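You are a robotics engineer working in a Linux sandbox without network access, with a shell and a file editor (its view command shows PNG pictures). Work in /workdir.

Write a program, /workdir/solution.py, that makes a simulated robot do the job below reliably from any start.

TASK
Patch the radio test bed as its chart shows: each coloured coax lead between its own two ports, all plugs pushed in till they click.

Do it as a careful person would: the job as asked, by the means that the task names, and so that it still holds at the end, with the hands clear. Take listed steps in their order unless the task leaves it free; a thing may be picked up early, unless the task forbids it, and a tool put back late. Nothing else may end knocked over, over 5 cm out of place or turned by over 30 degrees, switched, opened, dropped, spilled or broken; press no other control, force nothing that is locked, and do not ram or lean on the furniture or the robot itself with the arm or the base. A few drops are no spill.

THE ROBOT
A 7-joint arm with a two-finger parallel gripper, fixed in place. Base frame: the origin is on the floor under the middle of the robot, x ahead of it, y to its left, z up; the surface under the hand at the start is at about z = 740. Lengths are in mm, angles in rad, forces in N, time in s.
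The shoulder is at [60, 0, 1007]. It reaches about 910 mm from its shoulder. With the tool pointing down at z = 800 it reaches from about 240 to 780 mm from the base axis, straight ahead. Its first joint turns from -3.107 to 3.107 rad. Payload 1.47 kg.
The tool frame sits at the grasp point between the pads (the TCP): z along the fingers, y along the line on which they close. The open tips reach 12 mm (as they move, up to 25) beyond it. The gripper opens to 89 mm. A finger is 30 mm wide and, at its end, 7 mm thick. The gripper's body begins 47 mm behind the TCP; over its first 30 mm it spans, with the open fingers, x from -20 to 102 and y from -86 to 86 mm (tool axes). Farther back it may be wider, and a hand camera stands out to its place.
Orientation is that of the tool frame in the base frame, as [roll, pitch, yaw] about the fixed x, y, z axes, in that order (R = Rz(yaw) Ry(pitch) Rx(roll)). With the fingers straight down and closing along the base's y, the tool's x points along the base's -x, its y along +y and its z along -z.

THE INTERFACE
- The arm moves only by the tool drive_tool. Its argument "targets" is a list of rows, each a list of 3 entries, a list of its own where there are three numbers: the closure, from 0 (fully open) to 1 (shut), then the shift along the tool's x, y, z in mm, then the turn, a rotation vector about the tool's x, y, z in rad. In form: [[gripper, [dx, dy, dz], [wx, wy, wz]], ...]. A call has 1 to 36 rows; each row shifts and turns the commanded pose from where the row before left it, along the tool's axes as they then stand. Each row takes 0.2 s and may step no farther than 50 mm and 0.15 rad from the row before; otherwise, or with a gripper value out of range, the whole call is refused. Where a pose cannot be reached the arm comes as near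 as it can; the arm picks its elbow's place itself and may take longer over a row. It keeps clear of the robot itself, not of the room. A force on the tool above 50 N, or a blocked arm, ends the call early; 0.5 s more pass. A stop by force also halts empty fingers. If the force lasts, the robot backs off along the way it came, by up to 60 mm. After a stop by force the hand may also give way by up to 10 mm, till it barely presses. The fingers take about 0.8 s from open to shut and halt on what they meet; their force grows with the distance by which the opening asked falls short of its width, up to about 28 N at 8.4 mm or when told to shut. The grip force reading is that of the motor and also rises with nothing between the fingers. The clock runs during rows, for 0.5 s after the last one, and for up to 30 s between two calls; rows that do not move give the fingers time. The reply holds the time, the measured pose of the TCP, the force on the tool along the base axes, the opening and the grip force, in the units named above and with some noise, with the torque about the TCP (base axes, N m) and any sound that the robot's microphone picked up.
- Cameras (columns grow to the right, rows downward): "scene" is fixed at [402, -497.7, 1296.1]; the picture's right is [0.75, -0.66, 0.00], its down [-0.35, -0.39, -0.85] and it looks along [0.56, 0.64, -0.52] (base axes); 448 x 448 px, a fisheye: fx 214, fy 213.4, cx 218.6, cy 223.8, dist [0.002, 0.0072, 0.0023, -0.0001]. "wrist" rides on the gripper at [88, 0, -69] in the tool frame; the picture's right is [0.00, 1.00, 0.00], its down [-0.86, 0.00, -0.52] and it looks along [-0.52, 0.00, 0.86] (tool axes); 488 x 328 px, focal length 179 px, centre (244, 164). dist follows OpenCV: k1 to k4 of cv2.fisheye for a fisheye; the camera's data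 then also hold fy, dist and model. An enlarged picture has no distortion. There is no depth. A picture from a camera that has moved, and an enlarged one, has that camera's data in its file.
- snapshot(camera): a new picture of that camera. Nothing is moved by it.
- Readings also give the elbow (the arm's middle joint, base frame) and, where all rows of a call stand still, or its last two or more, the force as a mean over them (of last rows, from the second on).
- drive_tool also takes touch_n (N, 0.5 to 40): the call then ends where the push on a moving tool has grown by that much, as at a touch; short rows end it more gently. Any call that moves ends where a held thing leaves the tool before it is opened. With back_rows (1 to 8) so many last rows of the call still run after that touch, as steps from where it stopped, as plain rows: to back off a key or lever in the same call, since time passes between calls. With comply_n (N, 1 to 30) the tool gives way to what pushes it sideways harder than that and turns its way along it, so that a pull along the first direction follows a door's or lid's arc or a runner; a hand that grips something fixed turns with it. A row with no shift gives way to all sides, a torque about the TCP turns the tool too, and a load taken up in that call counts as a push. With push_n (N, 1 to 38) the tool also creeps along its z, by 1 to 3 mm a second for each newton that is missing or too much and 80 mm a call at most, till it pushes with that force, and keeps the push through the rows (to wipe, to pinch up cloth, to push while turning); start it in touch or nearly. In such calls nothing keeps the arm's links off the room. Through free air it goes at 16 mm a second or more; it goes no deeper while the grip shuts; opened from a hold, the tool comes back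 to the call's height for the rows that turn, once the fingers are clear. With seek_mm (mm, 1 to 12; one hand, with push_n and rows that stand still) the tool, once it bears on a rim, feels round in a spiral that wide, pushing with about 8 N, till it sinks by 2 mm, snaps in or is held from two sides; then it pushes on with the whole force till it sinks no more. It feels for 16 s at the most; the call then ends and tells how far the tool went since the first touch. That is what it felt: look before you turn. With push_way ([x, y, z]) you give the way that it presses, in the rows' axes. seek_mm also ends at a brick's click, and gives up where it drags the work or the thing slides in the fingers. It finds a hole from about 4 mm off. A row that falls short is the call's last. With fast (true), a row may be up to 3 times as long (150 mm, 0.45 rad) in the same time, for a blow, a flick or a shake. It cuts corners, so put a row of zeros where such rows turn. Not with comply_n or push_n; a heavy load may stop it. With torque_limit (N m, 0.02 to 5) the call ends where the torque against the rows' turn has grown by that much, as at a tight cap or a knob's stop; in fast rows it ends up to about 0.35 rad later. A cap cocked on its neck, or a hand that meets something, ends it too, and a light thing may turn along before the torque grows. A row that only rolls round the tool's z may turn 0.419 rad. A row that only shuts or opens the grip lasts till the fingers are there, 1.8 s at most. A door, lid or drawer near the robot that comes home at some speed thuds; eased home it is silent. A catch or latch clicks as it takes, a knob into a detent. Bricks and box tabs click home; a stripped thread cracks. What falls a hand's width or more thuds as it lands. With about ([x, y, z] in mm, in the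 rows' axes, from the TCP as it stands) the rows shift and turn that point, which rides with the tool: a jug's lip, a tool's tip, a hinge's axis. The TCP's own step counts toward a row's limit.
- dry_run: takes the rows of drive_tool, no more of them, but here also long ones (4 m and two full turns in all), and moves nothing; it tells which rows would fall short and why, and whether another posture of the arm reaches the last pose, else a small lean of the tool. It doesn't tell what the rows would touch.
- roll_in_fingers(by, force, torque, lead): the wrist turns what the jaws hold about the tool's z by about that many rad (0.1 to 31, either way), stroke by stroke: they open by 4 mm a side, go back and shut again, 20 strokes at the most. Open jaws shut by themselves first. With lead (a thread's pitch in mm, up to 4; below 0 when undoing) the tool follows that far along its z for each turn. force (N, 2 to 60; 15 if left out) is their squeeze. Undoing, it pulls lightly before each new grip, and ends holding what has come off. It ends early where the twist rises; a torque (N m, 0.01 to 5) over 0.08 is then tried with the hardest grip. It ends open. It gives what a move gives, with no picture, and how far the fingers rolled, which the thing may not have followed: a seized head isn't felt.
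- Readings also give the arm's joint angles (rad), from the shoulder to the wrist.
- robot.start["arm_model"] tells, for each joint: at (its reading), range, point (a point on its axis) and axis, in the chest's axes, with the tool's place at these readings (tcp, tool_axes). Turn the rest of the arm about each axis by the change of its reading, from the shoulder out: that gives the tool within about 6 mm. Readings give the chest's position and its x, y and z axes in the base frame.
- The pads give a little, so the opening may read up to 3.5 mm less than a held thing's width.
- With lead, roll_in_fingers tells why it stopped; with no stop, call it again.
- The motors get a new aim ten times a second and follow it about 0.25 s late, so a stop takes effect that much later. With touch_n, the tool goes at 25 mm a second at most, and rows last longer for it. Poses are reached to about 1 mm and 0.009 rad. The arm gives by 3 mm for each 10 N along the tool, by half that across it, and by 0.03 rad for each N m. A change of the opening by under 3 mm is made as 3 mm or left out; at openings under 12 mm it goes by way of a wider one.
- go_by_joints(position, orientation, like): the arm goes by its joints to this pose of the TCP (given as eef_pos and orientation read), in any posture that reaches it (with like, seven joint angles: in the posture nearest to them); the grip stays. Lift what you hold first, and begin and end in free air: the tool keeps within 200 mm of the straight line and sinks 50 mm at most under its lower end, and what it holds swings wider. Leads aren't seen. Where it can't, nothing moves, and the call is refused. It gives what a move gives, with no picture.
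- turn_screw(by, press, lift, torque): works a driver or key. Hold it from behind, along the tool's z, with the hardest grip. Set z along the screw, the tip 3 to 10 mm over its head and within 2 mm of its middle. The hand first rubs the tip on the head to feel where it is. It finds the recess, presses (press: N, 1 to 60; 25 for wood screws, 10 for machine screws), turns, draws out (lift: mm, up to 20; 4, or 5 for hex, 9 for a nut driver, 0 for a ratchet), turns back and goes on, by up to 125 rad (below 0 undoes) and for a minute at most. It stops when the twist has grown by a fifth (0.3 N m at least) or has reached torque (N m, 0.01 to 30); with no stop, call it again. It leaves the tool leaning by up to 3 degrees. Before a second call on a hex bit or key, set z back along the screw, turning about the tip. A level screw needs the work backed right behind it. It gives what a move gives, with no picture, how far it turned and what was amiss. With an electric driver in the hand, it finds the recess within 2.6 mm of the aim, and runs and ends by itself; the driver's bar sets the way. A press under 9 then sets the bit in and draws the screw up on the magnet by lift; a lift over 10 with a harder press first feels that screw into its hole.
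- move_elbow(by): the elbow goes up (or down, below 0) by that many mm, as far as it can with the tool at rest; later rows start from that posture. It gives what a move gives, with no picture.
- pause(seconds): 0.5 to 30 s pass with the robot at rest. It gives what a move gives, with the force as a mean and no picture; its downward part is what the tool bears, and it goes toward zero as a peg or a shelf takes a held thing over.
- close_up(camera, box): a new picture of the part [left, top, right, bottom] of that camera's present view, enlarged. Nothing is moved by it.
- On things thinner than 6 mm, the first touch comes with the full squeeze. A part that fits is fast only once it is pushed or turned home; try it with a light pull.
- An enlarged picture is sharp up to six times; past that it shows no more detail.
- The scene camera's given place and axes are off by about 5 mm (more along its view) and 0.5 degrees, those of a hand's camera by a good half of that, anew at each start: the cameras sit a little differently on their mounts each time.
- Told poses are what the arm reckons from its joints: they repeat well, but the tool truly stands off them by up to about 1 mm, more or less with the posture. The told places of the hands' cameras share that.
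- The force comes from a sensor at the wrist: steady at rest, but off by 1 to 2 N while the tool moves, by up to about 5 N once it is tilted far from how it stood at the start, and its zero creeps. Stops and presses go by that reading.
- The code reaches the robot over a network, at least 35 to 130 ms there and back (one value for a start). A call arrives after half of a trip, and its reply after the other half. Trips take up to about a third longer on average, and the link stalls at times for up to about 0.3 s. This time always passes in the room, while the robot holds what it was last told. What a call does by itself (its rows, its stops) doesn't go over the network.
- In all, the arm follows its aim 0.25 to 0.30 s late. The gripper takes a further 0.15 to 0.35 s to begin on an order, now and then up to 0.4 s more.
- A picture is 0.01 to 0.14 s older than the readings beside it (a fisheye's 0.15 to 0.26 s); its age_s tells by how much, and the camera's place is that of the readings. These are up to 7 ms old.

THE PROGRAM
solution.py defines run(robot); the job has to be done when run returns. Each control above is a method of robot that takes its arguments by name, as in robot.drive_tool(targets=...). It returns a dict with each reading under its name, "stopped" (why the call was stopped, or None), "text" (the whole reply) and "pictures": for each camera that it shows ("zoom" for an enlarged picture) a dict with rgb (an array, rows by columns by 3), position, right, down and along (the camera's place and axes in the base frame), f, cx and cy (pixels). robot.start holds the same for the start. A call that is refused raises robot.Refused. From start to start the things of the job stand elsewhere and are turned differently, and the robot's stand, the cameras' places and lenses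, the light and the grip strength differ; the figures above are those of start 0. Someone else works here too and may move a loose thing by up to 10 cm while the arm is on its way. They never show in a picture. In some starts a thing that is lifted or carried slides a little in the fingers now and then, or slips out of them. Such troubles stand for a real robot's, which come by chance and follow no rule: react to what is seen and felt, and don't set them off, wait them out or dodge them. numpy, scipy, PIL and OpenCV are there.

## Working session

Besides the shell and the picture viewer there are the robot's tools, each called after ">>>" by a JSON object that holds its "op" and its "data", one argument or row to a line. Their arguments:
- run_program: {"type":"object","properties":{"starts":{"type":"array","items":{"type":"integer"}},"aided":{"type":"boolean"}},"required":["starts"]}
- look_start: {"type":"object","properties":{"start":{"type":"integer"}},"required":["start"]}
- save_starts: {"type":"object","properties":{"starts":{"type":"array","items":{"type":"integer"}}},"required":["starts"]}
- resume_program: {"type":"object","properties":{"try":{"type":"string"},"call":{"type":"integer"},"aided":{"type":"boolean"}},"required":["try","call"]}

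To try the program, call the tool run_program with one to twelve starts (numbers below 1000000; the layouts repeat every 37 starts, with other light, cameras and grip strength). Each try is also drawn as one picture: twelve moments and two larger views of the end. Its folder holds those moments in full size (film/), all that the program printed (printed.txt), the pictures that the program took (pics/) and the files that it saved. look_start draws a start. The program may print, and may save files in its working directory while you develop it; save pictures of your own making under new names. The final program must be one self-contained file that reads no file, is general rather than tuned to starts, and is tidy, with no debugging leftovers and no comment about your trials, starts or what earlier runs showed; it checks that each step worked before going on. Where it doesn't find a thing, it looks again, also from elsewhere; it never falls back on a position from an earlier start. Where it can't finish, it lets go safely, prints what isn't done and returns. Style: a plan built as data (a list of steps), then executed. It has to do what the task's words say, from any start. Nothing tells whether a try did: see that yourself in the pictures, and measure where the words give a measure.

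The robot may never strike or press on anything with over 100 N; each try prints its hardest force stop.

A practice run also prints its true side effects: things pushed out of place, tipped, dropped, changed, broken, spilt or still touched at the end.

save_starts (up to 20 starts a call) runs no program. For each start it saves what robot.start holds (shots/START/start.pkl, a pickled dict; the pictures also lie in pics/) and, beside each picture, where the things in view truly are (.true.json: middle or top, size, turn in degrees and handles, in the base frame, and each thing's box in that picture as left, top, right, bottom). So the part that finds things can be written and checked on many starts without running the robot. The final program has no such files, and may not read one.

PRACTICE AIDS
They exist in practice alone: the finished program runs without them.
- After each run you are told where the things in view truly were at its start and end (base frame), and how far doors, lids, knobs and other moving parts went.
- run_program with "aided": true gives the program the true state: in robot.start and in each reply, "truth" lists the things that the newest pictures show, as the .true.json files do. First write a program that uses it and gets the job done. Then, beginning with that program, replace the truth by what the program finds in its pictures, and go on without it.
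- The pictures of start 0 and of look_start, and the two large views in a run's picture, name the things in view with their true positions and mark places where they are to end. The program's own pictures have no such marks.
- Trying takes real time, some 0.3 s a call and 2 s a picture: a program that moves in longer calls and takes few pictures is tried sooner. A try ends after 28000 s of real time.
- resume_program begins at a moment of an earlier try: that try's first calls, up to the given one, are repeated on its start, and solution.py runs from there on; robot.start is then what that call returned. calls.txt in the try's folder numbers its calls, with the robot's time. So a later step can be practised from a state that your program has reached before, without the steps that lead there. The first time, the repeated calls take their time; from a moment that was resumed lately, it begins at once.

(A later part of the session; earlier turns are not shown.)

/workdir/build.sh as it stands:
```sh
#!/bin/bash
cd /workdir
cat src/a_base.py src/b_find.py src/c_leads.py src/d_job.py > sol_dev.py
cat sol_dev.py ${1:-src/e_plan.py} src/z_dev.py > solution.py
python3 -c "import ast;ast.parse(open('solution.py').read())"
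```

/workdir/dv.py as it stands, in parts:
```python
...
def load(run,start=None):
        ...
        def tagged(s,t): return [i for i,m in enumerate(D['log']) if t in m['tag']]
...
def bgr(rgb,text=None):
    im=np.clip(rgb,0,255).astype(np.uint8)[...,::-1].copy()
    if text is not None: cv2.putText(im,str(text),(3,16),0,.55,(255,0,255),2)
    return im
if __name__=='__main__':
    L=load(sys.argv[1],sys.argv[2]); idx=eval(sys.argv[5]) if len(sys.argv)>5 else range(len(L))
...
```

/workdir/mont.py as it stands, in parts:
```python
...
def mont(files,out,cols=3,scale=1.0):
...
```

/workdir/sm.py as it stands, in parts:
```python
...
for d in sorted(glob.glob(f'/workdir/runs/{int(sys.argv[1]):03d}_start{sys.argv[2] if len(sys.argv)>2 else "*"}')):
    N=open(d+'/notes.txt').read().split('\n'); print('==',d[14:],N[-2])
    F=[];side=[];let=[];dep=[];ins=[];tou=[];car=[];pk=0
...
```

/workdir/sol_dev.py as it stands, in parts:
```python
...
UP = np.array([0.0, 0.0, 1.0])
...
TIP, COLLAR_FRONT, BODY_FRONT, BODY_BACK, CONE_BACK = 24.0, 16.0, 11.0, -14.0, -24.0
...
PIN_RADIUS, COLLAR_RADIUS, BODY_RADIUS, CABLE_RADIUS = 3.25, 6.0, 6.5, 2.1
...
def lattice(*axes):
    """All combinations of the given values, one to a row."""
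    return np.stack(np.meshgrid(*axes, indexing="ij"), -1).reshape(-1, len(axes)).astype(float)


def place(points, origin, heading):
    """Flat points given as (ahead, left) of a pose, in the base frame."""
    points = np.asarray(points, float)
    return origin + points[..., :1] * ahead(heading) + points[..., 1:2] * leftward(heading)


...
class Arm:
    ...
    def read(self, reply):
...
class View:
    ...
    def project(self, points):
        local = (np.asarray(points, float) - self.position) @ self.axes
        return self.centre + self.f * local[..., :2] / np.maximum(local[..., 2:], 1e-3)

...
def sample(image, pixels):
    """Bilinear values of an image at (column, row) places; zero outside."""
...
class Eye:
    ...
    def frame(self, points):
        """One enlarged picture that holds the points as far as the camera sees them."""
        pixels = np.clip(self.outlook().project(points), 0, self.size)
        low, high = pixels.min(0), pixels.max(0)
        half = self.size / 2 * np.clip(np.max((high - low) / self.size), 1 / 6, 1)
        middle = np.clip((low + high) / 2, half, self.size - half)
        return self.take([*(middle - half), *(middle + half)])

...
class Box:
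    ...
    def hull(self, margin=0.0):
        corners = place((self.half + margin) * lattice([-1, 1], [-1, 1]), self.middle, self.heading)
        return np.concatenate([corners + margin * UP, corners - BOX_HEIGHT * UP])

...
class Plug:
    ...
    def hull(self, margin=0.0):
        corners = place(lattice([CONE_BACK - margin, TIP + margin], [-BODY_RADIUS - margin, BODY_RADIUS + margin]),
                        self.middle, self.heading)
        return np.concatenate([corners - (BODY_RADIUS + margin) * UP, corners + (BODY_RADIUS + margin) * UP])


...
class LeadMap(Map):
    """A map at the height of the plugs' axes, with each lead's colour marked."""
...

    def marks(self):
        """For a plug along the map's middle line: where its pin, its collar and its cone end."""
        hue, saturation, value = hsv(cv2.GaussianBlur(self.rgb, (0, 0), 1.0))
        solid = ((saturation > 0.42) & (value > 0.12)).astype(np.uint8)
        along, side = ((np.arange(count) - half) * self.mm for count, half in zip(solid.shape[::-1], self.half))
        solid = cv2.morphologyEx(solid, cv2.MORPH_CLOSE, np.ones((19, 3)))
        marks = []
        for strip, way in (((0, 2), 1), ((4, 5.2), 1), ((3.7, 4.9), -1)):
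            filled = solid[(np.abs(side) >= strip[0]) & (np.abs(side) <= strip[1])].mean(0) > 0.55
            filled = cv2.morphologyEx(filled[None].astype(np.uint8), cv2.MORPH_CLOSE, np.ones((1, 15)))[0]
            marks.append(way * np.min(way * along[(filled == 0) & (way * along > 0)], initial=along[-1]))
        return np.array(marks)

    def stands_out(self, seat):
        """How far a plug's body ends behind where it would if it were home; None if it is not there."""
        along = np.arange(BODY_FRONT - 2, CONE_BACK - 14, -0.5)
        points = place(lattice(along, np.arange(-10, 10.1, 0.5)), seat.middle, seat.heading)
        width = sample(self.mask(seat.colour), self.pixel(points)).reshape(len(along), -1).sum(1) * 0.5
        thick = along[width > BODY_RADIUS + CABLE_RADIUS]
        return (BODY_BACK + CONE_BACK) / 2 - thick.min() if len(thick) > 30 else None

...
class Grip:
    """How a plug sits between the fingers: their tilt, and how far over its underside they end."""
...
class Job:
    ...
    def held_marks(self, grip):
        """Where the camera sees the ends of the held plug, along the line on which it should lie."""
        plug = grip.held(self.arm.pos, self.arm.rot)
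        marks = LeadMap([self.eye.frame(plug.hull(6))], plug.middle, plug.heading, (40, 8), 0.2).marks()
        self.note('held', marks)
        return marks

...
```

View /workdir/v/a.png

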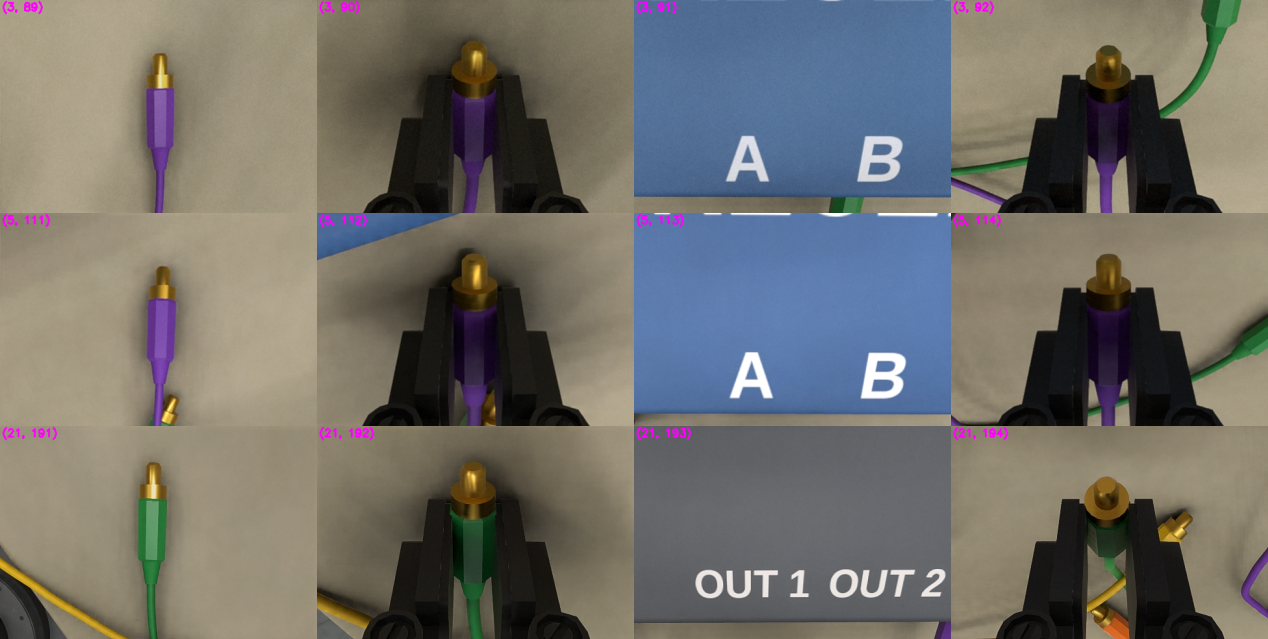

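```bash
cd /workdir && python3 - <<'EOF'
s=open('src/c_leads.py').read()
a=s.index('    def marks('); b=s.index('    def stands_out(')
s=s[:a]+s[b:]
s+='''

def held_outline():
    """Points just inside and just outside a held plug's outline as the hand camera sees it: (along, left, up)."""
    arcs = [(TIP, 2.2, (-85, -30), 1), (TIP - 1.2, PIN_RADIUS, (-35, 0), 0), (TIP - 2.5, PIN_RADIUS, (-5, 5), 0),
            (COLLAR_FRONT, COLLAR_RADIUS, (-42, -22), 0), (COLLAR_FRONT, COLLAR_RADIUS, (-18, 5), 0),
            (BODY_BACK, BODY_RADIUS + 0.2, (25, 48), -1)]
    pairs = [[(along + out * lead, side * (radius + out) * np.cos(angle), (radius + out) * np.sin(angle))
              for out in (-0.45, 0.45)]
             for along, radius, span, lead in arcs for angle in np.radians(np.linspace(*span, 4)) for side in (-1, 1)]
    return np.array(pairs)


def fit_held(view, plug):
    """How a held plug lies against where it should: (slide ahead, rise, pitch), and how well that fits."""
    outline = held_outline()
    pale = view.rgb.min(2)
    ground = np.median(sample(pale, view.project(place(lattice(np.arange(20, 30), [-9, -7, 7, 9]), plug.middle, plug.heading))))
    pale = np.clip(pale / (ground + 1), 0.3, 0.9) / 0.6

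    def contrast(poses, blur):
        cos, sin = np.cos(poses[:, 2, None, None]), np.sin(poses[:, 2, None, None])
        along = poses[:, 0, None, None] + cos * outline[..., 0] - sin * outline[..., 2]
        height = poses[:, 1, None, None] + sin * outline[..., 0] + cos * outline[..., 2]
        points = place(np.stack([along, outline[..., 1] + poses[:, 3, None, None]], -1), plug.middle, plug.heading)
        values = sample(cv2.GaussianBlur(pale, (0, 0), blur), view.project(points + height[..., None] * UP))
        return (values[..., 1] - values[..., 0]).mean(1)

    def best(poses, blur):
        unlikely = 0.02 * np.log1p((poses[:, 0] / 1.2) ** 2) + 0.01 * np.log1p((poses[:, 1] / 2.0) ** 2)
        return poses[np.argmax(contrast(poses, blur) - unlikely)]

    pose = best(lattice(np.arange(-9, 9.1, 0.6), np.arange(-6, 6.1, 1.0), np.arange(-0.6, 0.61, 0.03), [0]), 1.5)
    for step in (0.4, 0.2, 0.1):
        pose = best(pose + lattice(*[np.arange(-3, 4)] * 3, [-1, 0, 1]) * [step, step, step / 22, step], 0.7)
    return pose, float(contrast(pose[None], 0.7)[0])
'''
open('src/c_leads.py','w').write(s)
s=open('src/d_job.py').read()
s=s.replace("        marks = LeadMap([self.eye.frame(plug.hull(6))], plug.middle, plug.heading, (40, 8), 0.2).marks()","        marks = fit_held(self.eye.frame(plug.hull(6)), plug)")
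open('src/d_job.py','w').write(s)
EOF
./build.sh; cat > t6.py <<'EOF'
from dv import *
from sol_dev import *
import re,time
def held(L,i):
    v=L[i]; m=v.m; N=open(L.dir+'/notes.txt').read()
    lift=[float(b) for a,b in re.findall(r'\[(\d+) t\d+\] pinched 1\S+ (\S+)',N) if int(a)<=i][-1]
    g=Grip(round(np.arctan2(m['rot'][2,0],-m['rot'][2,2])/.15)*.15,lift); return v,g.held(m['pos'],m['rot'])
def draw(v,p,q,t):
    o=held_outline().mean(1); c,s=np.cos(q[2]),np.sin(q[2])
    P=place(np.c_[q[0]+c*o[:,0]-s*o[:,2],o[:,1]+q[3]],p.middle,p.heading)+(q[1]+s*o[:,0]+c*o[:,2])[:,None]*UP
    im=cv2.resize(bgr(v.rgb*1.2),None,fx=1.5,fy=1.5)
    for x,y in (v.project(P)+.5)*1.5-.5: cv2.circle(im,(int(round(x)),int(round(y))),1,(255,255,0),-1)
    c=int(v.project(p.middle)[0]*1.5); im=im[:420,c-75:c+75].copy(); cv2.putText(im,t,(2,12),0,.42,(255,0,255),1); return im
if __name__=='__main__':
  ims=[]; show=eval(sys.argv[2]) if len(sys.argv)>2 else []
  for run,s in eval(sys.argv[1]):
    L=load(run,s); T=L.tagged('insert/held_'); out=[]
    for i in T:
        v,p=held(L,i); q,c=fit_held(v,p); out.append('%d:%.1f,%.1f,%.0f,z%.1f,q%.2f'%(i,q[0],q[1],np.degrees(q[2]),q[1]+24*np.sin(q[2]),c))
        if (s,i) in show: ims.append(draw(v,p,q,'%d %s'%(s,out[-1])))
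    print(s,'  '.join(out))
  if ims: mont(ims,'v/a.png',9,1)
EOF
python3 t6.py "((15,3),(15,5),(15,21),(15,1),(15,8))" "[(3,92),(5,114),(21,194),(3,42),(5,43),(21,63),(1,63),(21,93),(5,53),(3,52),(1,73)]"
```

```text
3 42:-0.2,1.8,8,z5.1,q0.81  52:-0.1,1.1,3,z2.5,q0.86  62:-0.2,1.0,4,z2.6,q0.90  72:-0.0,0.7,3,z2.1,q0.91  82:-0.1,0.3,5,z2.3,q0.87  92:-0.2,1.9,6,z4.6,q0.91  102:-0.3,1.0,4,z2.8,q0.91  125:-0.2,1.1,4,z2.7,q0.90  135:-0.2,0.6,3,z1.9,q0.90  145:2.8,4.3,7,z7.0,q0.84  155:-0.5,1.3,5,z3.4,q0.90  165:0.2,0.9,4,z2.5,q0.90  175:-0.2,2.0,6,z4.5,q0.91
5 43:-1.0,1.1,6,z3.5,q0.87  53:-0.9,-0.4,4,z1.2,q0.82  85:0.1,0.2,5,z2.2,q0.89  114:-0.4,2.7,-7,z-0.1,q0.88  130:-0.1,-0.1,3,z1.1,q0.90  160:-0.1,1.6,5,z3.8,q0.91  170:-0.1,0.7,4,z2.3,q0.90  180:-0.0,0.2,3,z1.5,q0.89  190:0.3,0.5,2,z1.3,q0.88  200:-0.1,0.6,4,z2.3,q0.90  210:0.2,0.2,3,z1.5,q0.90  227:-0.2,0.8,3,z2.2,q0.90  237:-0.0,0.5,3,z1.6,q0.89
21 63:1.6,4.3,11,z9.0,q0.79  92:0.2,0.3,4,z2.1,q0.88  141:3.1,3.9,3,z5.1,q0.82  164:-0.1,0.5,5,z2.7,q0.83  174:0.1,0.4,4,z1.9,q0.88  184:0.1,0.2,4,z2.1,q0.90  194:0.1,-5.5,26,z5.0,q0.61  210:0.2,0.4,3,z1.8,q0.89  257:0.4,0.9,6,z3.3,q0.88  309:0.2,0.1,4,z1.8,q0.88  319:0.2,-0.5,2,z0.4,q0.89  329:-0.2,0.7,3,z2.0,q0.89
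1 63:0.2,-0.3,4,z1.4,q0.88  73:0.1,0.0,3,z1.3,q0.90  83:0.5,-0.7,5,z1.2,q0.83  93:0.4,-0.5,3,z0.9,q0.85  103:0.1,-0.5,3,z0.8,q0.90  120:0.9,-1.1,3,z0.0,q0.89  130:0.8,-0.9,3,z0.5,q0.87  140:0.6,-1.2,2,z-0.3,q0.84  150:0.3,-0.7,3,z0.6,q0.89  160:0.2,-0.7,3,z0.6,q0.90  170:0.4,-1.3,2,z-0.5,q0.89  180:0.7,-0.9,3,z0.1,q0.89
8 42:1.2,1.7,-0,z1.5,q0.84  52:-0.4,1.2,5,z3.4,q0.87  74:0.7,-0.5,3,z0.6,q0.90  103:0.8,-0.7,2,z0.2,q0.89  132:-0.1,0.8,4,z2.5,q0.90  142:-0.0,0.7,2,z1.5,q0.86  171:-0.1,1.6,4,z3.1,q0.90  181:0.4,0.1,5,z2.0,q0.89  191:-0.1,0.6,4,z2.1,q0.91  220:0.4,-0.3,4,z1.4,q0.89  237:-0.0,0.5,4,z2.1,q0.90
```

View /workdir/v/a.png

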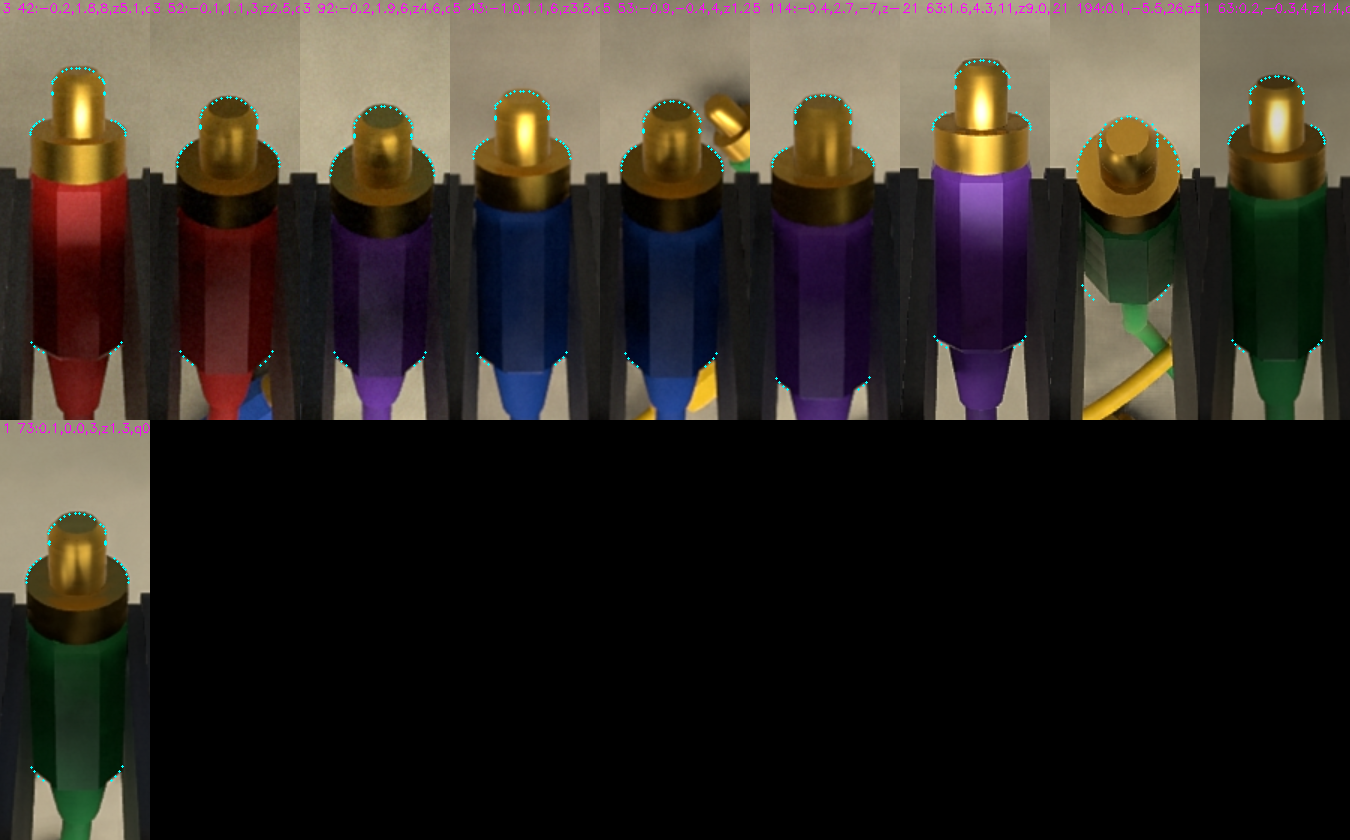

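```bash
cd /workdir && ls && cat build.sh && wc -l src/*.py && cat src/a_base.py
```

```text
ba0.py
build.sh
dv.py
exp.py
exp2.py
lib0.py
lp.py
mont.py
pics
runs
shots
sm.py
sol_dev.py
solution.py
src
start0
sv.py
t1.py
t2.py
t3.py
t4.py
t5.py
t6.py
v
#!/bin/bash
cd /workdir
cat src/a_base.py src/b_find.py src/c_leads.py src/d_job.py > sol_dev.py
cat sol_dev.py ${1:-src/e_plan.py} src/z_dev.py > solution.py
python3 -c "import ast;ast.parse(open('solution.py').read())"
  383 src/a_base.py
  152 src/b_find.py
  156 src/c_leads.py
  506 src/d_job.py
   50 src/e_plan.py
   43 src/z_dev.py
 1290 total
"""Patch the radio test bed as its chart shows.

The wrist camera finds the instruments, their ports and the leads, and reads the chart.
Each plug is then taken from above by its body, carried to its port and pushed in till it
clicks. Lengths are in mm, angles in rad, forces in N; a heading is an angle about the vertical.
"""
from collections import Counter
from dataclasses import dataclass, field, replace

import cv2
import numpy as np
from scipy.optimize import least_squares, minimize
from scipy.spatial.transform import Rotation

UP = np.array([0.0, 0.0, 1.0])

# Arm and hand.
WRIST_BACK, WRIST_SIDE = 247.0, 76.0    # from the TCP to the wrist's centre
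STRETCH_MIN, STRETCH_MAX = 150.0, 634.0  # usable distance from the shoulder to that centre
FULL_GAP, GRASP_GAP = 89.0, 20.0
FINGER_TIP, FINGER_HALF, FINGER_THICK = 25.0, 15.0, 7.8
FINGERS_HALF, KNUCKLES_HALF = 27.0, 61.0  # half the hand's width, low down and at an instrument's top
FINGER_LIFT = 1.5                        # how far over the bench the fingers shut
TILTS = (0.0, 0.15, 0.3, 0.45)           # leans of the hand that lengthen its reach
STAND_OFF, PUSH_LIMIT = 10.0, 40.0       # from pin to panel while a plug is let down; the hardest push
FREE_ROWS = 172                          # rows of the wrist picture that the fingers never hide

# Instruments: name -> width and the side offsets of its groups of three ports, left to right.
INSTRUMENTS = {"transmitter": (180.0, [0.0]), "emulator": (340.0, [82.5, -82.5]), "receiver": (180.0, [0.0])}
PORT_NAMES = ["transmitter A", "transmitter B", "transmitter C", "IN 1", "IN 2", "IN 3",
              "OUT 1", "OUT 2", "OUT 3", "receiver A", "receiver B", "receiver C"]
ROW_OWNERS = [name for name, (_, rows) in INSTRUMENTS.items() for _ in rows]
BOX_DEPTH, BOX_HEIGHT, BOX_SPACING = 160.0, 68.0, 300.0
LETTERING_BACK, LETTERING_HALF = 28.0, np.array([20.0, 70.0])  # the patch of a top that names a row of ports
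PORT_HEIGHT, PORT_PITCH, RING_RADIUS = 40.0, 45.0, 9.5
NOMINAL_BENCH = 740.0

# A plug along its axis, from its middle: pin, collar, body, cone.
TIP, COLLAR_FRONT, BODY_FRONT, BODY_BACK, CONE_BACK = 24.0, 16.0, 11.0, -14.0, -24.0
TETHER = 310.0   # how far apart a lead's plugs may safely be taken
PIN_RADIUS, COLLAR_RADIUS, BODY_RADIUS, CABLE_RADIUS = 3.25, 6.0, 6.5, 2.1

# Hue ranges (degrees) of the leads once the bench has been balanced to its own colour.
HUES = {"red": (-18, 11), "orange": (11, 35), "yellow": (35, 62), "green": (95, 170),
        "blue": (198, 245), "purple": (250, 305)}
COLOURS = list(HUES)
BENCH_RGB = np.array([176.0, 164.0, 138.0])


class Setback(Exception):
    """A step did not work; the job may still be finished another way."""


# ---------------------------------------------------------------- geometry

def ahead(heading):
    return np.array([np.cos(heading), np.sin(heading), 0.0])


def leftward(heading):
    return np.array([-np.sin(heading), np.cos(heading), 0.0])


def heading_of(vector):
    return float(np.arctan2(vector[1], vector[0]))


def wrap(angle):
    return (angle + np.pi) % (2 * np.pi) - np.pi


def at_height(point, z):
    return np.array([point[0], point[1], z], float)


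def flat_distance(a, b):
    return float(np.hypot(a[0] - b[0], a[1] - b[1]))


def tool_frame(heading, tilt=0.0):
    """Fingers down, camera side towards the heading, finger tips swung forward by the tilt."""
    x = np.cos(tilt) * ahead(heading) + np.sin(tilt) * UP
    z = np.sin(tilt) * ahead(heading) - np.cos(tilt) * UP
    return np.column_stack([x, np.cross(z, x), z])


def lattice(*axes):
    """All combinations of the given values, one to a row."""
    return np.stack(np.meshgrid(*axes, indexing="ij"), -1).reshape(-1, len(axes)).astype(float)


def place(points, origin, heading):
    """Flat points given as (ahead, left) of a pose, in the base frame."""
    points = np.asarray(points, float)
    return origin + points[..., :1] * ahead(heading) + points[..., 1:2] * leftward(heading)


# ---------------------------------------------------------------- the arm

class Arm:
    """Moves the tool to poses of the base frame and keeps the latest readings."""

    def __init__(self, robot):
        self.robot = robot
        self.shoulder = np.add(robot.start["chest position"], robot.start["arm_model"]["point"][1])
        self.closure = 0.0
        self.read(robot.start)
        self.aim = self.pos

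    def read(self, reply):
        self.pos = np.array(reply["eef_pos"], float)
        self.rot = Rotation.from_euler("xyz", reply["orientation"]).as_matrix()
        self.joints = np.array(reply["joint angles"], float)
        self.force = np.array(reply.get("mean force", reply["contact_force"]), float)
        self.gap = reply["finger_gap"]
        self.heard = str(reply.get("heard", ""))
        self.stopped = reply["stopped"]

    def azimuth(self, point):
        return heading_of(point - self.shoulder)

    def stretch(self, pos, rot):
        """Distance from the shoulder to the wrist's centre at a tool pose."""
        axis = rot[:, 2]
        back = pos - WRIST_BACK * axis - self.shoulder
        along = back @ axis
        return float(np.hypot(along, np.linalg.norm(back - along * axis) - WRIST_SIDE))

    def reaches(self, pos, rot):
        facing_out = abs(wrap(heading_of(-np.cross(rot[:, 1], UP)) - self.azimuth(pos))) < 2.75
        return facing_out and STRETCH_MIN < self.stretch(pos, rot) < STRETCH_MAX

    def drive(self, rows, **options):
        """Run rows of (shift, turn); False if they were stopped early."""
        rows = [[self.closure, [float(v) for v in shift], [float(v) for v in turn]] for shift, turn in rows]
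        for first in range(0, len(rows), 36):
            self.read(self.robot.drive_tool(targets=rows[first:first + 36], **options))
            if self.stopped:
                return False
        return True

    def rest(self, count):
        return [(np.zeros(3), np.zeros(3))] * count

    def follow(self, poses, step=40.0, settle=1, **options):
        """Go through the poses on straight lines; False if stopped early."""
        pos, rot, rows = self.pos, self.rot, []
        for goal, goal_rot in poses:
            turn = Rotation.from_matrix(rot.T @ goal_rot).as_rotvec()
            count = int(max(np.linalg.norm(goal - pos) / step, np.linalg.norm(turn) / 0.13)) + 1
            for _ in range(count):
                rows.append((rot.T @ (goal - pos) / count, turn / count))
                rot = rot @ Rotation.from_rotvec(turn / count).as_matrix()
            pos = goal
        done = self.drive(rows + self.rest(settle), **options)
        self.aim = self.pos
        return done

    def move(self, pos, rot=None, **options):
        return self.follow([(pos, self.rot if rot is None else rot)], **options)

    def shift(self, offset):
        """Shift the commanded place, from which a loaded tool stands off, by a short step."""
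        done = self.drive([(self.rot.T @ offset, np.zeros(3))] + self.rest(2))
        self.aim = self.aim + offset if done else self.pos

    def relax(self, free):
        """Give way till the force is again what it was in free air."""
        self.shift(self.pos - self.aim)
        for _ in range(6):
            load = self.force - free
            if np.linalg.norm(load) < 2.5:
                return
            self.shift(0.35 * load * min(1.0, 20 / np.linalg.norm(load)))

    def touch(self, way):
        """Go along a way till the tool bears lightly on something; False if it meets nothing."""
        free, direction = self.force, way / np.linalg.norm(way)
        if self.move(self.pos + way, step=5, settle=0, touch_n=3):
            return False
        for _ in range(5):
            self.shift(0.8 * direction)
            if (free - self.force) @ direction > 1.5:
                return True
        return False

    def trim(self, pos, rot):
        """Take out what is left of the error at a pose in free air."""
        for _ in range(2):
            turn = Rotation.from_matrix(self.rot.T @ rot).magnitude()
            if np.linalg.norm(pos - self.pos) < 0.7 and turn < 0.01:
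                return
            self.move(pos, rot)

    def travel(self, pos, rot, floor):
        """Go to a pose round the shoulder, crossing no lower than the floor."""
        def polar(point, frame):
            heading = heading_of(np.cross(UP, frame[:, 1]))
            bearing = self.azimuth(point)
            return np.array([bearing, flat_distance(point, self.shoulder), max(point[2], floor),
                             wrap(heading - bearing), np.arctan2(frame[2, 0], -frame[2, 2])])

        start, end = polar(self.pos, self.rot), polar(pos, rot)
        start[3] = wrap(start[3] + self.joints[6]) - self.joints[6]
        count = int(max(abs(end[0] - start[0]) / 0.07, abs(end[3] - start[3]) / 0.2)) + 1
        poses = [(at_height(self.pos, floor), self.rot)] if self.pos[2] < floor - 3 else []
        for share in np.arange(1, count + 1) / count:
            bearing, radius, z, heading, tilt = start + share * (end - start)
            poses.append((at_height(self.shoulder + radius * ahead(bearing), z), tool_frame(bearing + heading, tilt)))
        if pos[2] < floor:
            poses.append((pos, rot))
        if not self.follow(poses, step=46.0, settle=2) or np.linalg.norm(self.pos - pos) > 12:
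            raise Setback(f"the arm did not get to its place ({self.stopped})")

    def unwind(self, pos, rot):
        """Go by joints to a pose in free air, in the plain elbow-up posture; False if there is no such way."""
        like = [self.azimuth(pos), -0.3, 0.0, 2.0, 0.0, 1.0, 0.0]
        orientation = Rotation.from_matrix(rot).as_euler("xyz").tolist()
        try:
            self.read(self.robot.go_by_joints(position=[float(v) for v in pos], orientation=orientation, like=like))
        except self.robot.Refused:
            return False
        return self.drive(self.rest(2))

    def twisted(self):
        swivel = abs(np.sin(self.joints[1]) * np.sin(self.joints[2]))
        return swivel > 0.2 or abs(self.joints[2]) > 1.0 or abs(self.joints[4]) > 0.7

    def set_gap(self, gap):
        self.closure = float(np.clip(1 - gap / FULL_GAP, 0, 1))
        self.drive(self.rest(3))


# ---------------------------------------------------------------- pictures

@dataclass
class View:
    """A colour-balanced picture with its pinhole camera (axes: right, down, along)."""
    rgb: np.ndarray
    position: np.ndarray
    axes: np.ndarray
    f: float
    centre: np.ndarray

    def project(self, points):
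        local = (np.asarray(points, float) - self.position) @ self.axes
        return self.centre + self.f * local[..., :2] / np.maximum(local[..., 2:], 1e-3)

    def rays(self, pixels):
        flat = (np.asarray(pixels, float) - self.centre) / self.f
        return np.concatenate([flat, np.ones_like(flat[..., :1])], -1) @ self.axes.T


def sample(image, pixels):
    """Bilinear values of an image at (column, row) places; zero outside."""
    pixels = np.asarray(pixels, np.float32)
    count = pixels.size // 2
    padded = np.zeros((-(-count // 1024) * 1024, 2), np.float32)
    padded[:count] = pixels.reshape(-1, 2)
    values = cv2.remap(np.asarray(image, np.float32), padded.reshape(-1, 1024, 2), None, cv2.INTER_LINEAR)
    return values.reshape(len(padded), -1)[:count].reshape(pixels.shape[:-1] + image.shape[2:])


def hsv(rgb):
    """Hue in degrees from -40, saturation, and value as a share of the bench's."""
    hue, saturation, value = cv2.split(cv2.cvtColor(np.asarray(rgb, np.float32), cv2.COLOR_RGB2HSV))
    return (hue + 40) % 360 - 40, saturation, value / BENCH_RGB[0]


def lead_labels(rgb):
    """For each pixel the index of its lead colour, or -1."""
    hue, saturation, value = hsv(rgb)
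    labels = np.full(hue.shape, -1, np.int8)
    for index, (colour, (low, high)) in enumerate(HUES.items()):
        vivid = {"yellow": 0.48, "orange": 0.46, "red": 0.42}.get(colour, 0.3)
        labels[(hue >= low) & (hue < high) & (saturation > vivid) & (value > 0.2)] = index
    return labels


def goldness(rgb):
    hue, saturation, value = hsv(rgb)
    return np.clip((saturation - 0.35) / 0.25, 0, 1) * ((hue > 22) & (hue < 62) & (value > 0.2))


def bench_mask(rgb):
    hue, saturation, value = hsv(rgb)
    return (hue > 24) & (hue < 66) & (saturation > 0.13) & (saturation < 0.38) & (value > 0.35)


class Map:
    """Pictures laid flat on a level plane: columns run along the heading, rows to its left.

    What lies behind a screen, given by the corners of a convex thing, is left out."""

    def __init__(self, views, middle, heading, half, mm, screens=()):
        self.middle, self.heading, self.mm = np.asarray(middle, float), heading, mm
        self.half = np.round(np.asarray(half, float) / mm)
        points = self.points()
        self.rgb = np.zeros(points.shape, np.float32)
        self.seen = np.zeros(points.shape[:2], bool)
        for view in views:
            pixels, free = view.project(points), np.ones(view.rgb.shape[:2], np.uint8)
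            for corners in screens:
                cv2.fillConvexPoly(free, cv2.convexHull(np.clip(view.project(corners), -2e4, 2e4).astype(np.int32)), 0)
            inside = (sample(free, pixels) > 0.99) & ~self.seen
            if inside.any():
                self.rgb[inside] = sample(view.rgb, pixels[inside])
                self.seen |= inside

    def point(self, pixels):
        return place((np.asarray(pixels, float) - self.half) * self.mm, self.middle, self.heading)

    def points(self):
        return self.point(np.stack(np.meshgrid(*map(np.arange, 2 * self.half + 1)), -1))

    def pixel(self, points):
        offset = np.asarray(points, float) - self.middle
        return np.stack([offset @ ahead(self.heading), offset @ leftward(self.heading)], -1) / self.mm + self.half


class Eye:
    """The wrist camera, with its colour balance and its true seat on the hand."""

    def __init__(self, robot, arm):
        self.robot, self.arm = robot, arm
        told = robot.start["pictures"]["wrist"]
        self.size = np.array(told["rgb"].shape[1::-1], float)
        self.f, self.centre = told["f"], np.array([told["cx"], told["cy"]])
        self.axes = arm.rot.T @ np.column_stack([told["right"], told["down"], told["along"]])
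        self.told_seat = arm.rot.T @ (told["position"] - arm.pos)
        self.seat = self.told_seat.copy()
        self.gain = np.ones(3)

    def take(self, box=None):
        """A picture of the whole view, or an enlarged one of a box in it."""
        if box is None:
            told = self.robot.snapshot(camera="wrist")["pictures"]["wrist"]
        else:
            told = self.robot.close_up(camera="wrist", box=[int(round(v)) for v in box])["pictures"]["zoom"]
        position = told["position"] + self.arm.rot @ (self.seat - self.told_seat)
        return View((told["rgb"] * self.gain).astype(np.float32), position,
                    np.column_stack([told["right"], told["down"], told["along"]]),
                    told["f"], np.array([told["cx"], told["cy"]]) - 0.5)

    def balance(self, view):
        """Set the colour balance by the bench in a picture, and give that picture anew."""
        change = BENCH_RGB / bench_colour(view.rgb / self.gain) / self.gain
        self.gain = self.gain * change
        return replace(view, rgb=(view.rgb * change).astype(np.float32))

    def outlook(self):
        return View(None, self.arm.pos + self.arm.rot @ self.seat, self.arm.rot @ self.axes, self.f, self.centre)

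    def frame(self, points):
        """One enlarged picture that holds the points as far as the camera sees them."""
        pixels = np.clip(self.outlook().project(points), 0, self.size)
        low, high = pixels.min(0), pixels.max(0)
        half = self.size / 2 * np.clip(np.max((high - low) / self.size), 1 / 6, 1)
        middle = np.clip((low + high) / 2, half, self.size - half)
        return self.take([*(middle - half), *(middle + half)])

    def tiles(self, points, zoom):
        """Enlarged pictures that together cover the points, above the fingers."""
        pixels = np.clip(self.outlook().project(points), 0, [self.size[0], FREE_ROWS])
        low, high, tile = pixels.min(0), pixels.max(0), self.size / zoom
        starts = []
        for axis, limit in enumerate([self.size[0], FREE_ROWS]):
            count = int(np.ceil((high[axis] - low[axis] - 4) / (tile[axis] - 2)))
            first = np.linspace(low[axis], high[axis] - tile[axis], count) if count > 1 \
                else [(low[axis] + high[axis] - tile[axis]) / 2]
            starts.append(np.clip(first, 0, limit - tile[axis]))
        return [self.take([*corner, *(corner + tile)]) for corner in lattice(*starts)]

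    def pose(self, points, tilt):
        """Outward-facing tool poses of one tilt that put the camera at the points, or as near as the arm gets."""
        heading = self.arm.azimuth(points[0])
        for shift in np.arange(0, 300, 10.0):
            for lean in sorted(np.arange(tilt % 0.1, max(tilt, 0.75) + 0.01, 0.1), key=lambda t: abs(t - tilt)):
                rot = tool_frame(heading, lean)
                places = [point - shift * ahead(heading) - rot @ self.seat for point in points]
                if all(self.arm.reaches(pos, rot) for pos in places):
                    return places, rot
        raise Setback("no place to look from")
```

```bash
cd /workdir && cat src/c_leads.py
```

```text
# ---------------------------------------------------------------- finding the leads

@dataclass
class Plug:
    colour: str
    middle: np.ndarray
    heading: float

    def at(self, along, side=0.0):
        return place([along, side], self.middle, self.heading)

    def hull(self, margin=0.0):
        corners = place(lattice([CONE_BACK - margin, TIP + margin], [-BODY_RADIUS - margin, BODY_RADIUS + margin]),
                        self.middle, self.heading)
        return np.concatenate([corners - (BODY_RADIUS + margin) * UP, corners + (BODY_RADIUS + margin) * UP])


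def plug_radius(along):
    return np.interp(along, [CONE_BACK, BODY_BACK, BODY_FRONT, COLLAR_FRONT, COLLAR_FRONT + 0.1, TIP, TIP + 0.1],
                     [CABLE_RADIUS, BODY_RADIUS, BODY_RADIUS, COLLAR_RADIUS, PIN_RADIUS, PIN_RADIUS, -1.0])


class LeadMap(Map):
    """A map at the height of the plugs' axes, with each lead's colour marked."""

    def __init__(self, *arguments):
        super().__init__(*arguments)
        self.labels = lead_labels(self.rgb)

    def mask(self, colour):
        return (self.labels == COLOURS.index(colour)).astype(np.uint8)

    def plugs(self, colour):
        """The plugs of one colour, the best match first."""
        size = int(5 / self.mm) | 1
        own = cv2.morphologyEx(self.mask(colour), cv2.MORPH_CLOSE, np.ones((size, size)))
        thickness = cv2.distanceTransform(own, cv2.DIST_L2, 5) * self.mm
        count, _, _, centres = cv2.connectedComponentsWithStats((thickness > 4.0).astype(np.uint8))
        metal = (self.labels == COLOURS.index("yellow")) | (goldness(self.rgb) > 0.3)
        image = cv2.GaussianBlur(np.dstack([self.mask(colour), metal]).astype(np.float32), (0, 0), 0.7 / self.mm)
        found = []
        for score, plug in sorted((self.fit(image, colour, self.point(centre)) for centre in centres[1:count][:24]),
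                                  key=lambda match: -match[0]):
            if score > 0.5 and all(flat_distance(plug.middle, other.middle) > 10 for other in found):
                found.append(plug)
        return found

    def fit(self, image, colour, near):
        """Lay a plug's shape, coloured body and gold tip, on the map near a point."""
        shape = lattice(np.arange(CONE_BACK - 12, TIP + 7) + 0.5, np.arange(-10, 11))
        inside, front = np.abs(shape[:, 1]) < plug_radius(shape[:, 0]), shape[:, 0] > BODY_FRONT
        if colour == "yellow":
            weights = np.column_stack([0.0 * inside, 2.0 * inside - 1])
        else:
            weights = np.column_stack([2.0 * (inside & ~front) - 1, np.where(inside, front, -0.5 * front)])

        def scores(poses):
            cos, sin = np.cos(poses[:, 2:]), np.sin(poses[:, 2:])
            along, side = shape[:, 0] + poses[:, :1], shape[:, 1] + poses[:, 1:2]
            points = near + np.stack([cos * along - sin * side, sin * along + cos * side, 0 * side], -1)
            return (sample(image, self.pixel(points)) * weights).sum((1, 2)) / inside.sum()

        poses = lattice(np.arange(-9, 10, 3), [0], np.arange(0, 2 * np.pi, 0.12))
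        pose = poses[np.argmax(scores(poses))]
        for step in (1.0, 0.4, 0.15):
            poses = pose + lattice(*[np.arange(-2, 3)] * 3) * [step, step, step / 25]
            pose = poses[np.argmax(scores(poses))]
        return scores(pose[None])[0], Plug(colour, place(pose[:2], near, pose[2]), float(wrap(pose[2])))

    def area(self, mask, pose, along, side):
        """How many mm2 a mask covers in a pair of strips, one on either side of a pose."""
        sides = np.arange(*side) + 0.5
        points = place(lattice(np.arange(*along) + 0.5, np.r_[-sides, sides]), pose.middle, pose.heading)
        return float(sample(mask, self.pixel(points)).sum())

    def others(self, *colours):
        """Where leads lie that have none of these colours."""
        size = max(2, round(1.5 / self.mm))
        mask = (self.labels >= 0) & ~np.isin(self.labels, [COLOURS.index(colour) for colour in colours])
        return cv2.morphologyEx(mask.astype(np.uint8), cv2.MORPH_OPEN, np.ones((size, size))).astype(np.float32)

    def crowded(self, pose):
        """Whether a lead lies where the fingers would come down."""
        return self.area(self.others(), pose, (-23, 12), (9, 19)) > 12

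    def crossed(self, plug):
        """Whether another lead runs over or under a plug."""
        return (self.area(self.others(plug.colour), plug, (CONE_BACK - 6, BODY_FRONT - 3), (0, 6)) +
                self.area(self.others(plug.colour, "yellow", "orange"), plug, (BODY_FRONT, TIP), (0, 5))) > 14

    def lying_over(self, plug):
        """The colours of the leads that hide a part of a plug's own."""
        line = [plug.at(along) for along in np.arange(BODY_FRONT - 3, CONE_BACK, -3)]
        line += [pose.at(along) for pose in self.trace(plug, 250) for along in (1.5, 0)]
        return {colour for colour in COLOURS
                if colour != plug.colour and (sample(self.mask(colour), self.pixel(line)) > 0.9).any()}

    def stands_out(self, seat):
        """How far a plug's body ends behind where it would if it were home; None if it is not there."""
        along = np.arange(BODY_FRONT - 2, CONE_BACK - 14, -0.5)
        points = place(lattice(along, np.arange(-10, 10.1, 0.5)), seat.middle, seat.heading)
        width = sample(self.mask(seat.colour), self.pixel(points)).reshape(len(along), -1).sum(1) * 0.5
        thick = along[width > BODY_RADIUS + CABLE_RADIUS]
        return (BODY_BACK + CONE_BACK) / 2 - thick.min() if len(thick) > 30 else None

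    def trace(self, plug, length):
        """Poses along a plug's cable, 3 mm apart, as far as it can be followed."""
        own = cv2.GaussianBlur(self.mask(plug.colour).astype(np.float32), (0, 0), 1.2 / self.mm)
        point, heading, path, lost = plug.at(CONE_BACK), plug.heading, [], 0
        while len(path) < length / 3 and lost < 7:
            turns = heading + np.linspace(-0.45, 0.45, 19)
            behind = np.array([[point - step * ahead(turn) for step in (3, 6, 9, 12)] for turn in turns])
            strength = sample(own, self.pixel(behind)).mean(1) - 0.15 * np.abs(turns - heading)
            lost = 0 if strength.max() > 0.35 else lost + 1
            heading = heading if lost else turns[np.argmax(strength)]
            point = point - 3 * ahead(heading)
            path.append(Plug(plug.colour, point, float(heading)))
        return path[:len(path) - lost]


def held_outline():
    """Points just inside and just outside a held plug's outline as the hand camera sees it: (along, left, up)."""
    arcs = [(TIP, 2.2, (-85, -30), 1), (TIP - 1.2, PIN_RADIUS, (-35, 0), 0), (TIP - 2.5, PIN_RADIUS, (-5, 5), 0),
            (COLLAR_FRONT, COLLAR_RADIUS, (-42, -22), 0), (COLLAR_FRONT, COLLAR_RADIUS, (-18, 5), 0),
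            (BODY_BACK, BODY_RADIUS + 0.2, (25, 48), -1)]
    pairs = [[(along + out * lead, side * (radius + out) * np.cos(angle), (radius + out) * np.sin(angle))
              for out in (-0.45, 0.45)]
             for along, radius, span, lead in arcs for angle in np.radians(np.linspace(*span, 4)) for side in (-1, 1)]
    return np.array(pairs)


def fit_held(view, plug):
    """How a held plug lies against where it should: (slide ahead, rise, pitch), and how well that fits."""
    outline = held_outline()
    pale = view.rgb.min(2)
    ground = np.median(sample(pale, view.project(place(lattice(np.arange(20, 30), [-9, -7, 7, 9]), plug.middle, plug.heading))))
    pale = np.clip(pale / (ground + 1), 0.3, 0.9) / 0.6

    def contrast(poses, blur):
        cos, sin = np.cos(poses[:, 2, None, None]), np.sin(poses[:, 2, None, None])
        along = poses[:, 0, None, None] + cos * outline[..., 0] - sin * outline[..., 2]
        height = poses[:, 1, None, None] + sin * outline[..., 0] + cos * outline[..., 2]
        points = place(np.stack([along, outline[..., 1] + poses[:, 3, None, None]], -1), plug.middle, plug.heading)
        values = sample(cv2.GaussianBlur(pale, (0, 0), blur), view.project(points + height[..., None] * UP))
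        return (values[..., 1] - values[..., 0]).mean(1)

    def best(poses, blur):
        unlikely = 0.02 * np.log1p((poses[:, 0] / 1.2) ** 2) + 0.01 * np.log1p((poses[:, 1] / 2.0) ** 2)
        return poses[np.argmax(contrast(poses, blur) - unlikely)]

    pose = best(lattice(np.arange(-9, 9.1, 0.6), np.arange(-6, 6.1, 1.0), np.arange(-0.6, 0.61, 0.03), [0]), 1.5)
    for step in (0.4, 0.2, 0.1):
        pose = best(pose + lattice(*[np.arange(-3, 4)] * 3, [-1, 0, 1]) * [step, step, step / 22, step], 0.7)
    return pose, float(contrast(pose[None], 0.7)[0])
```

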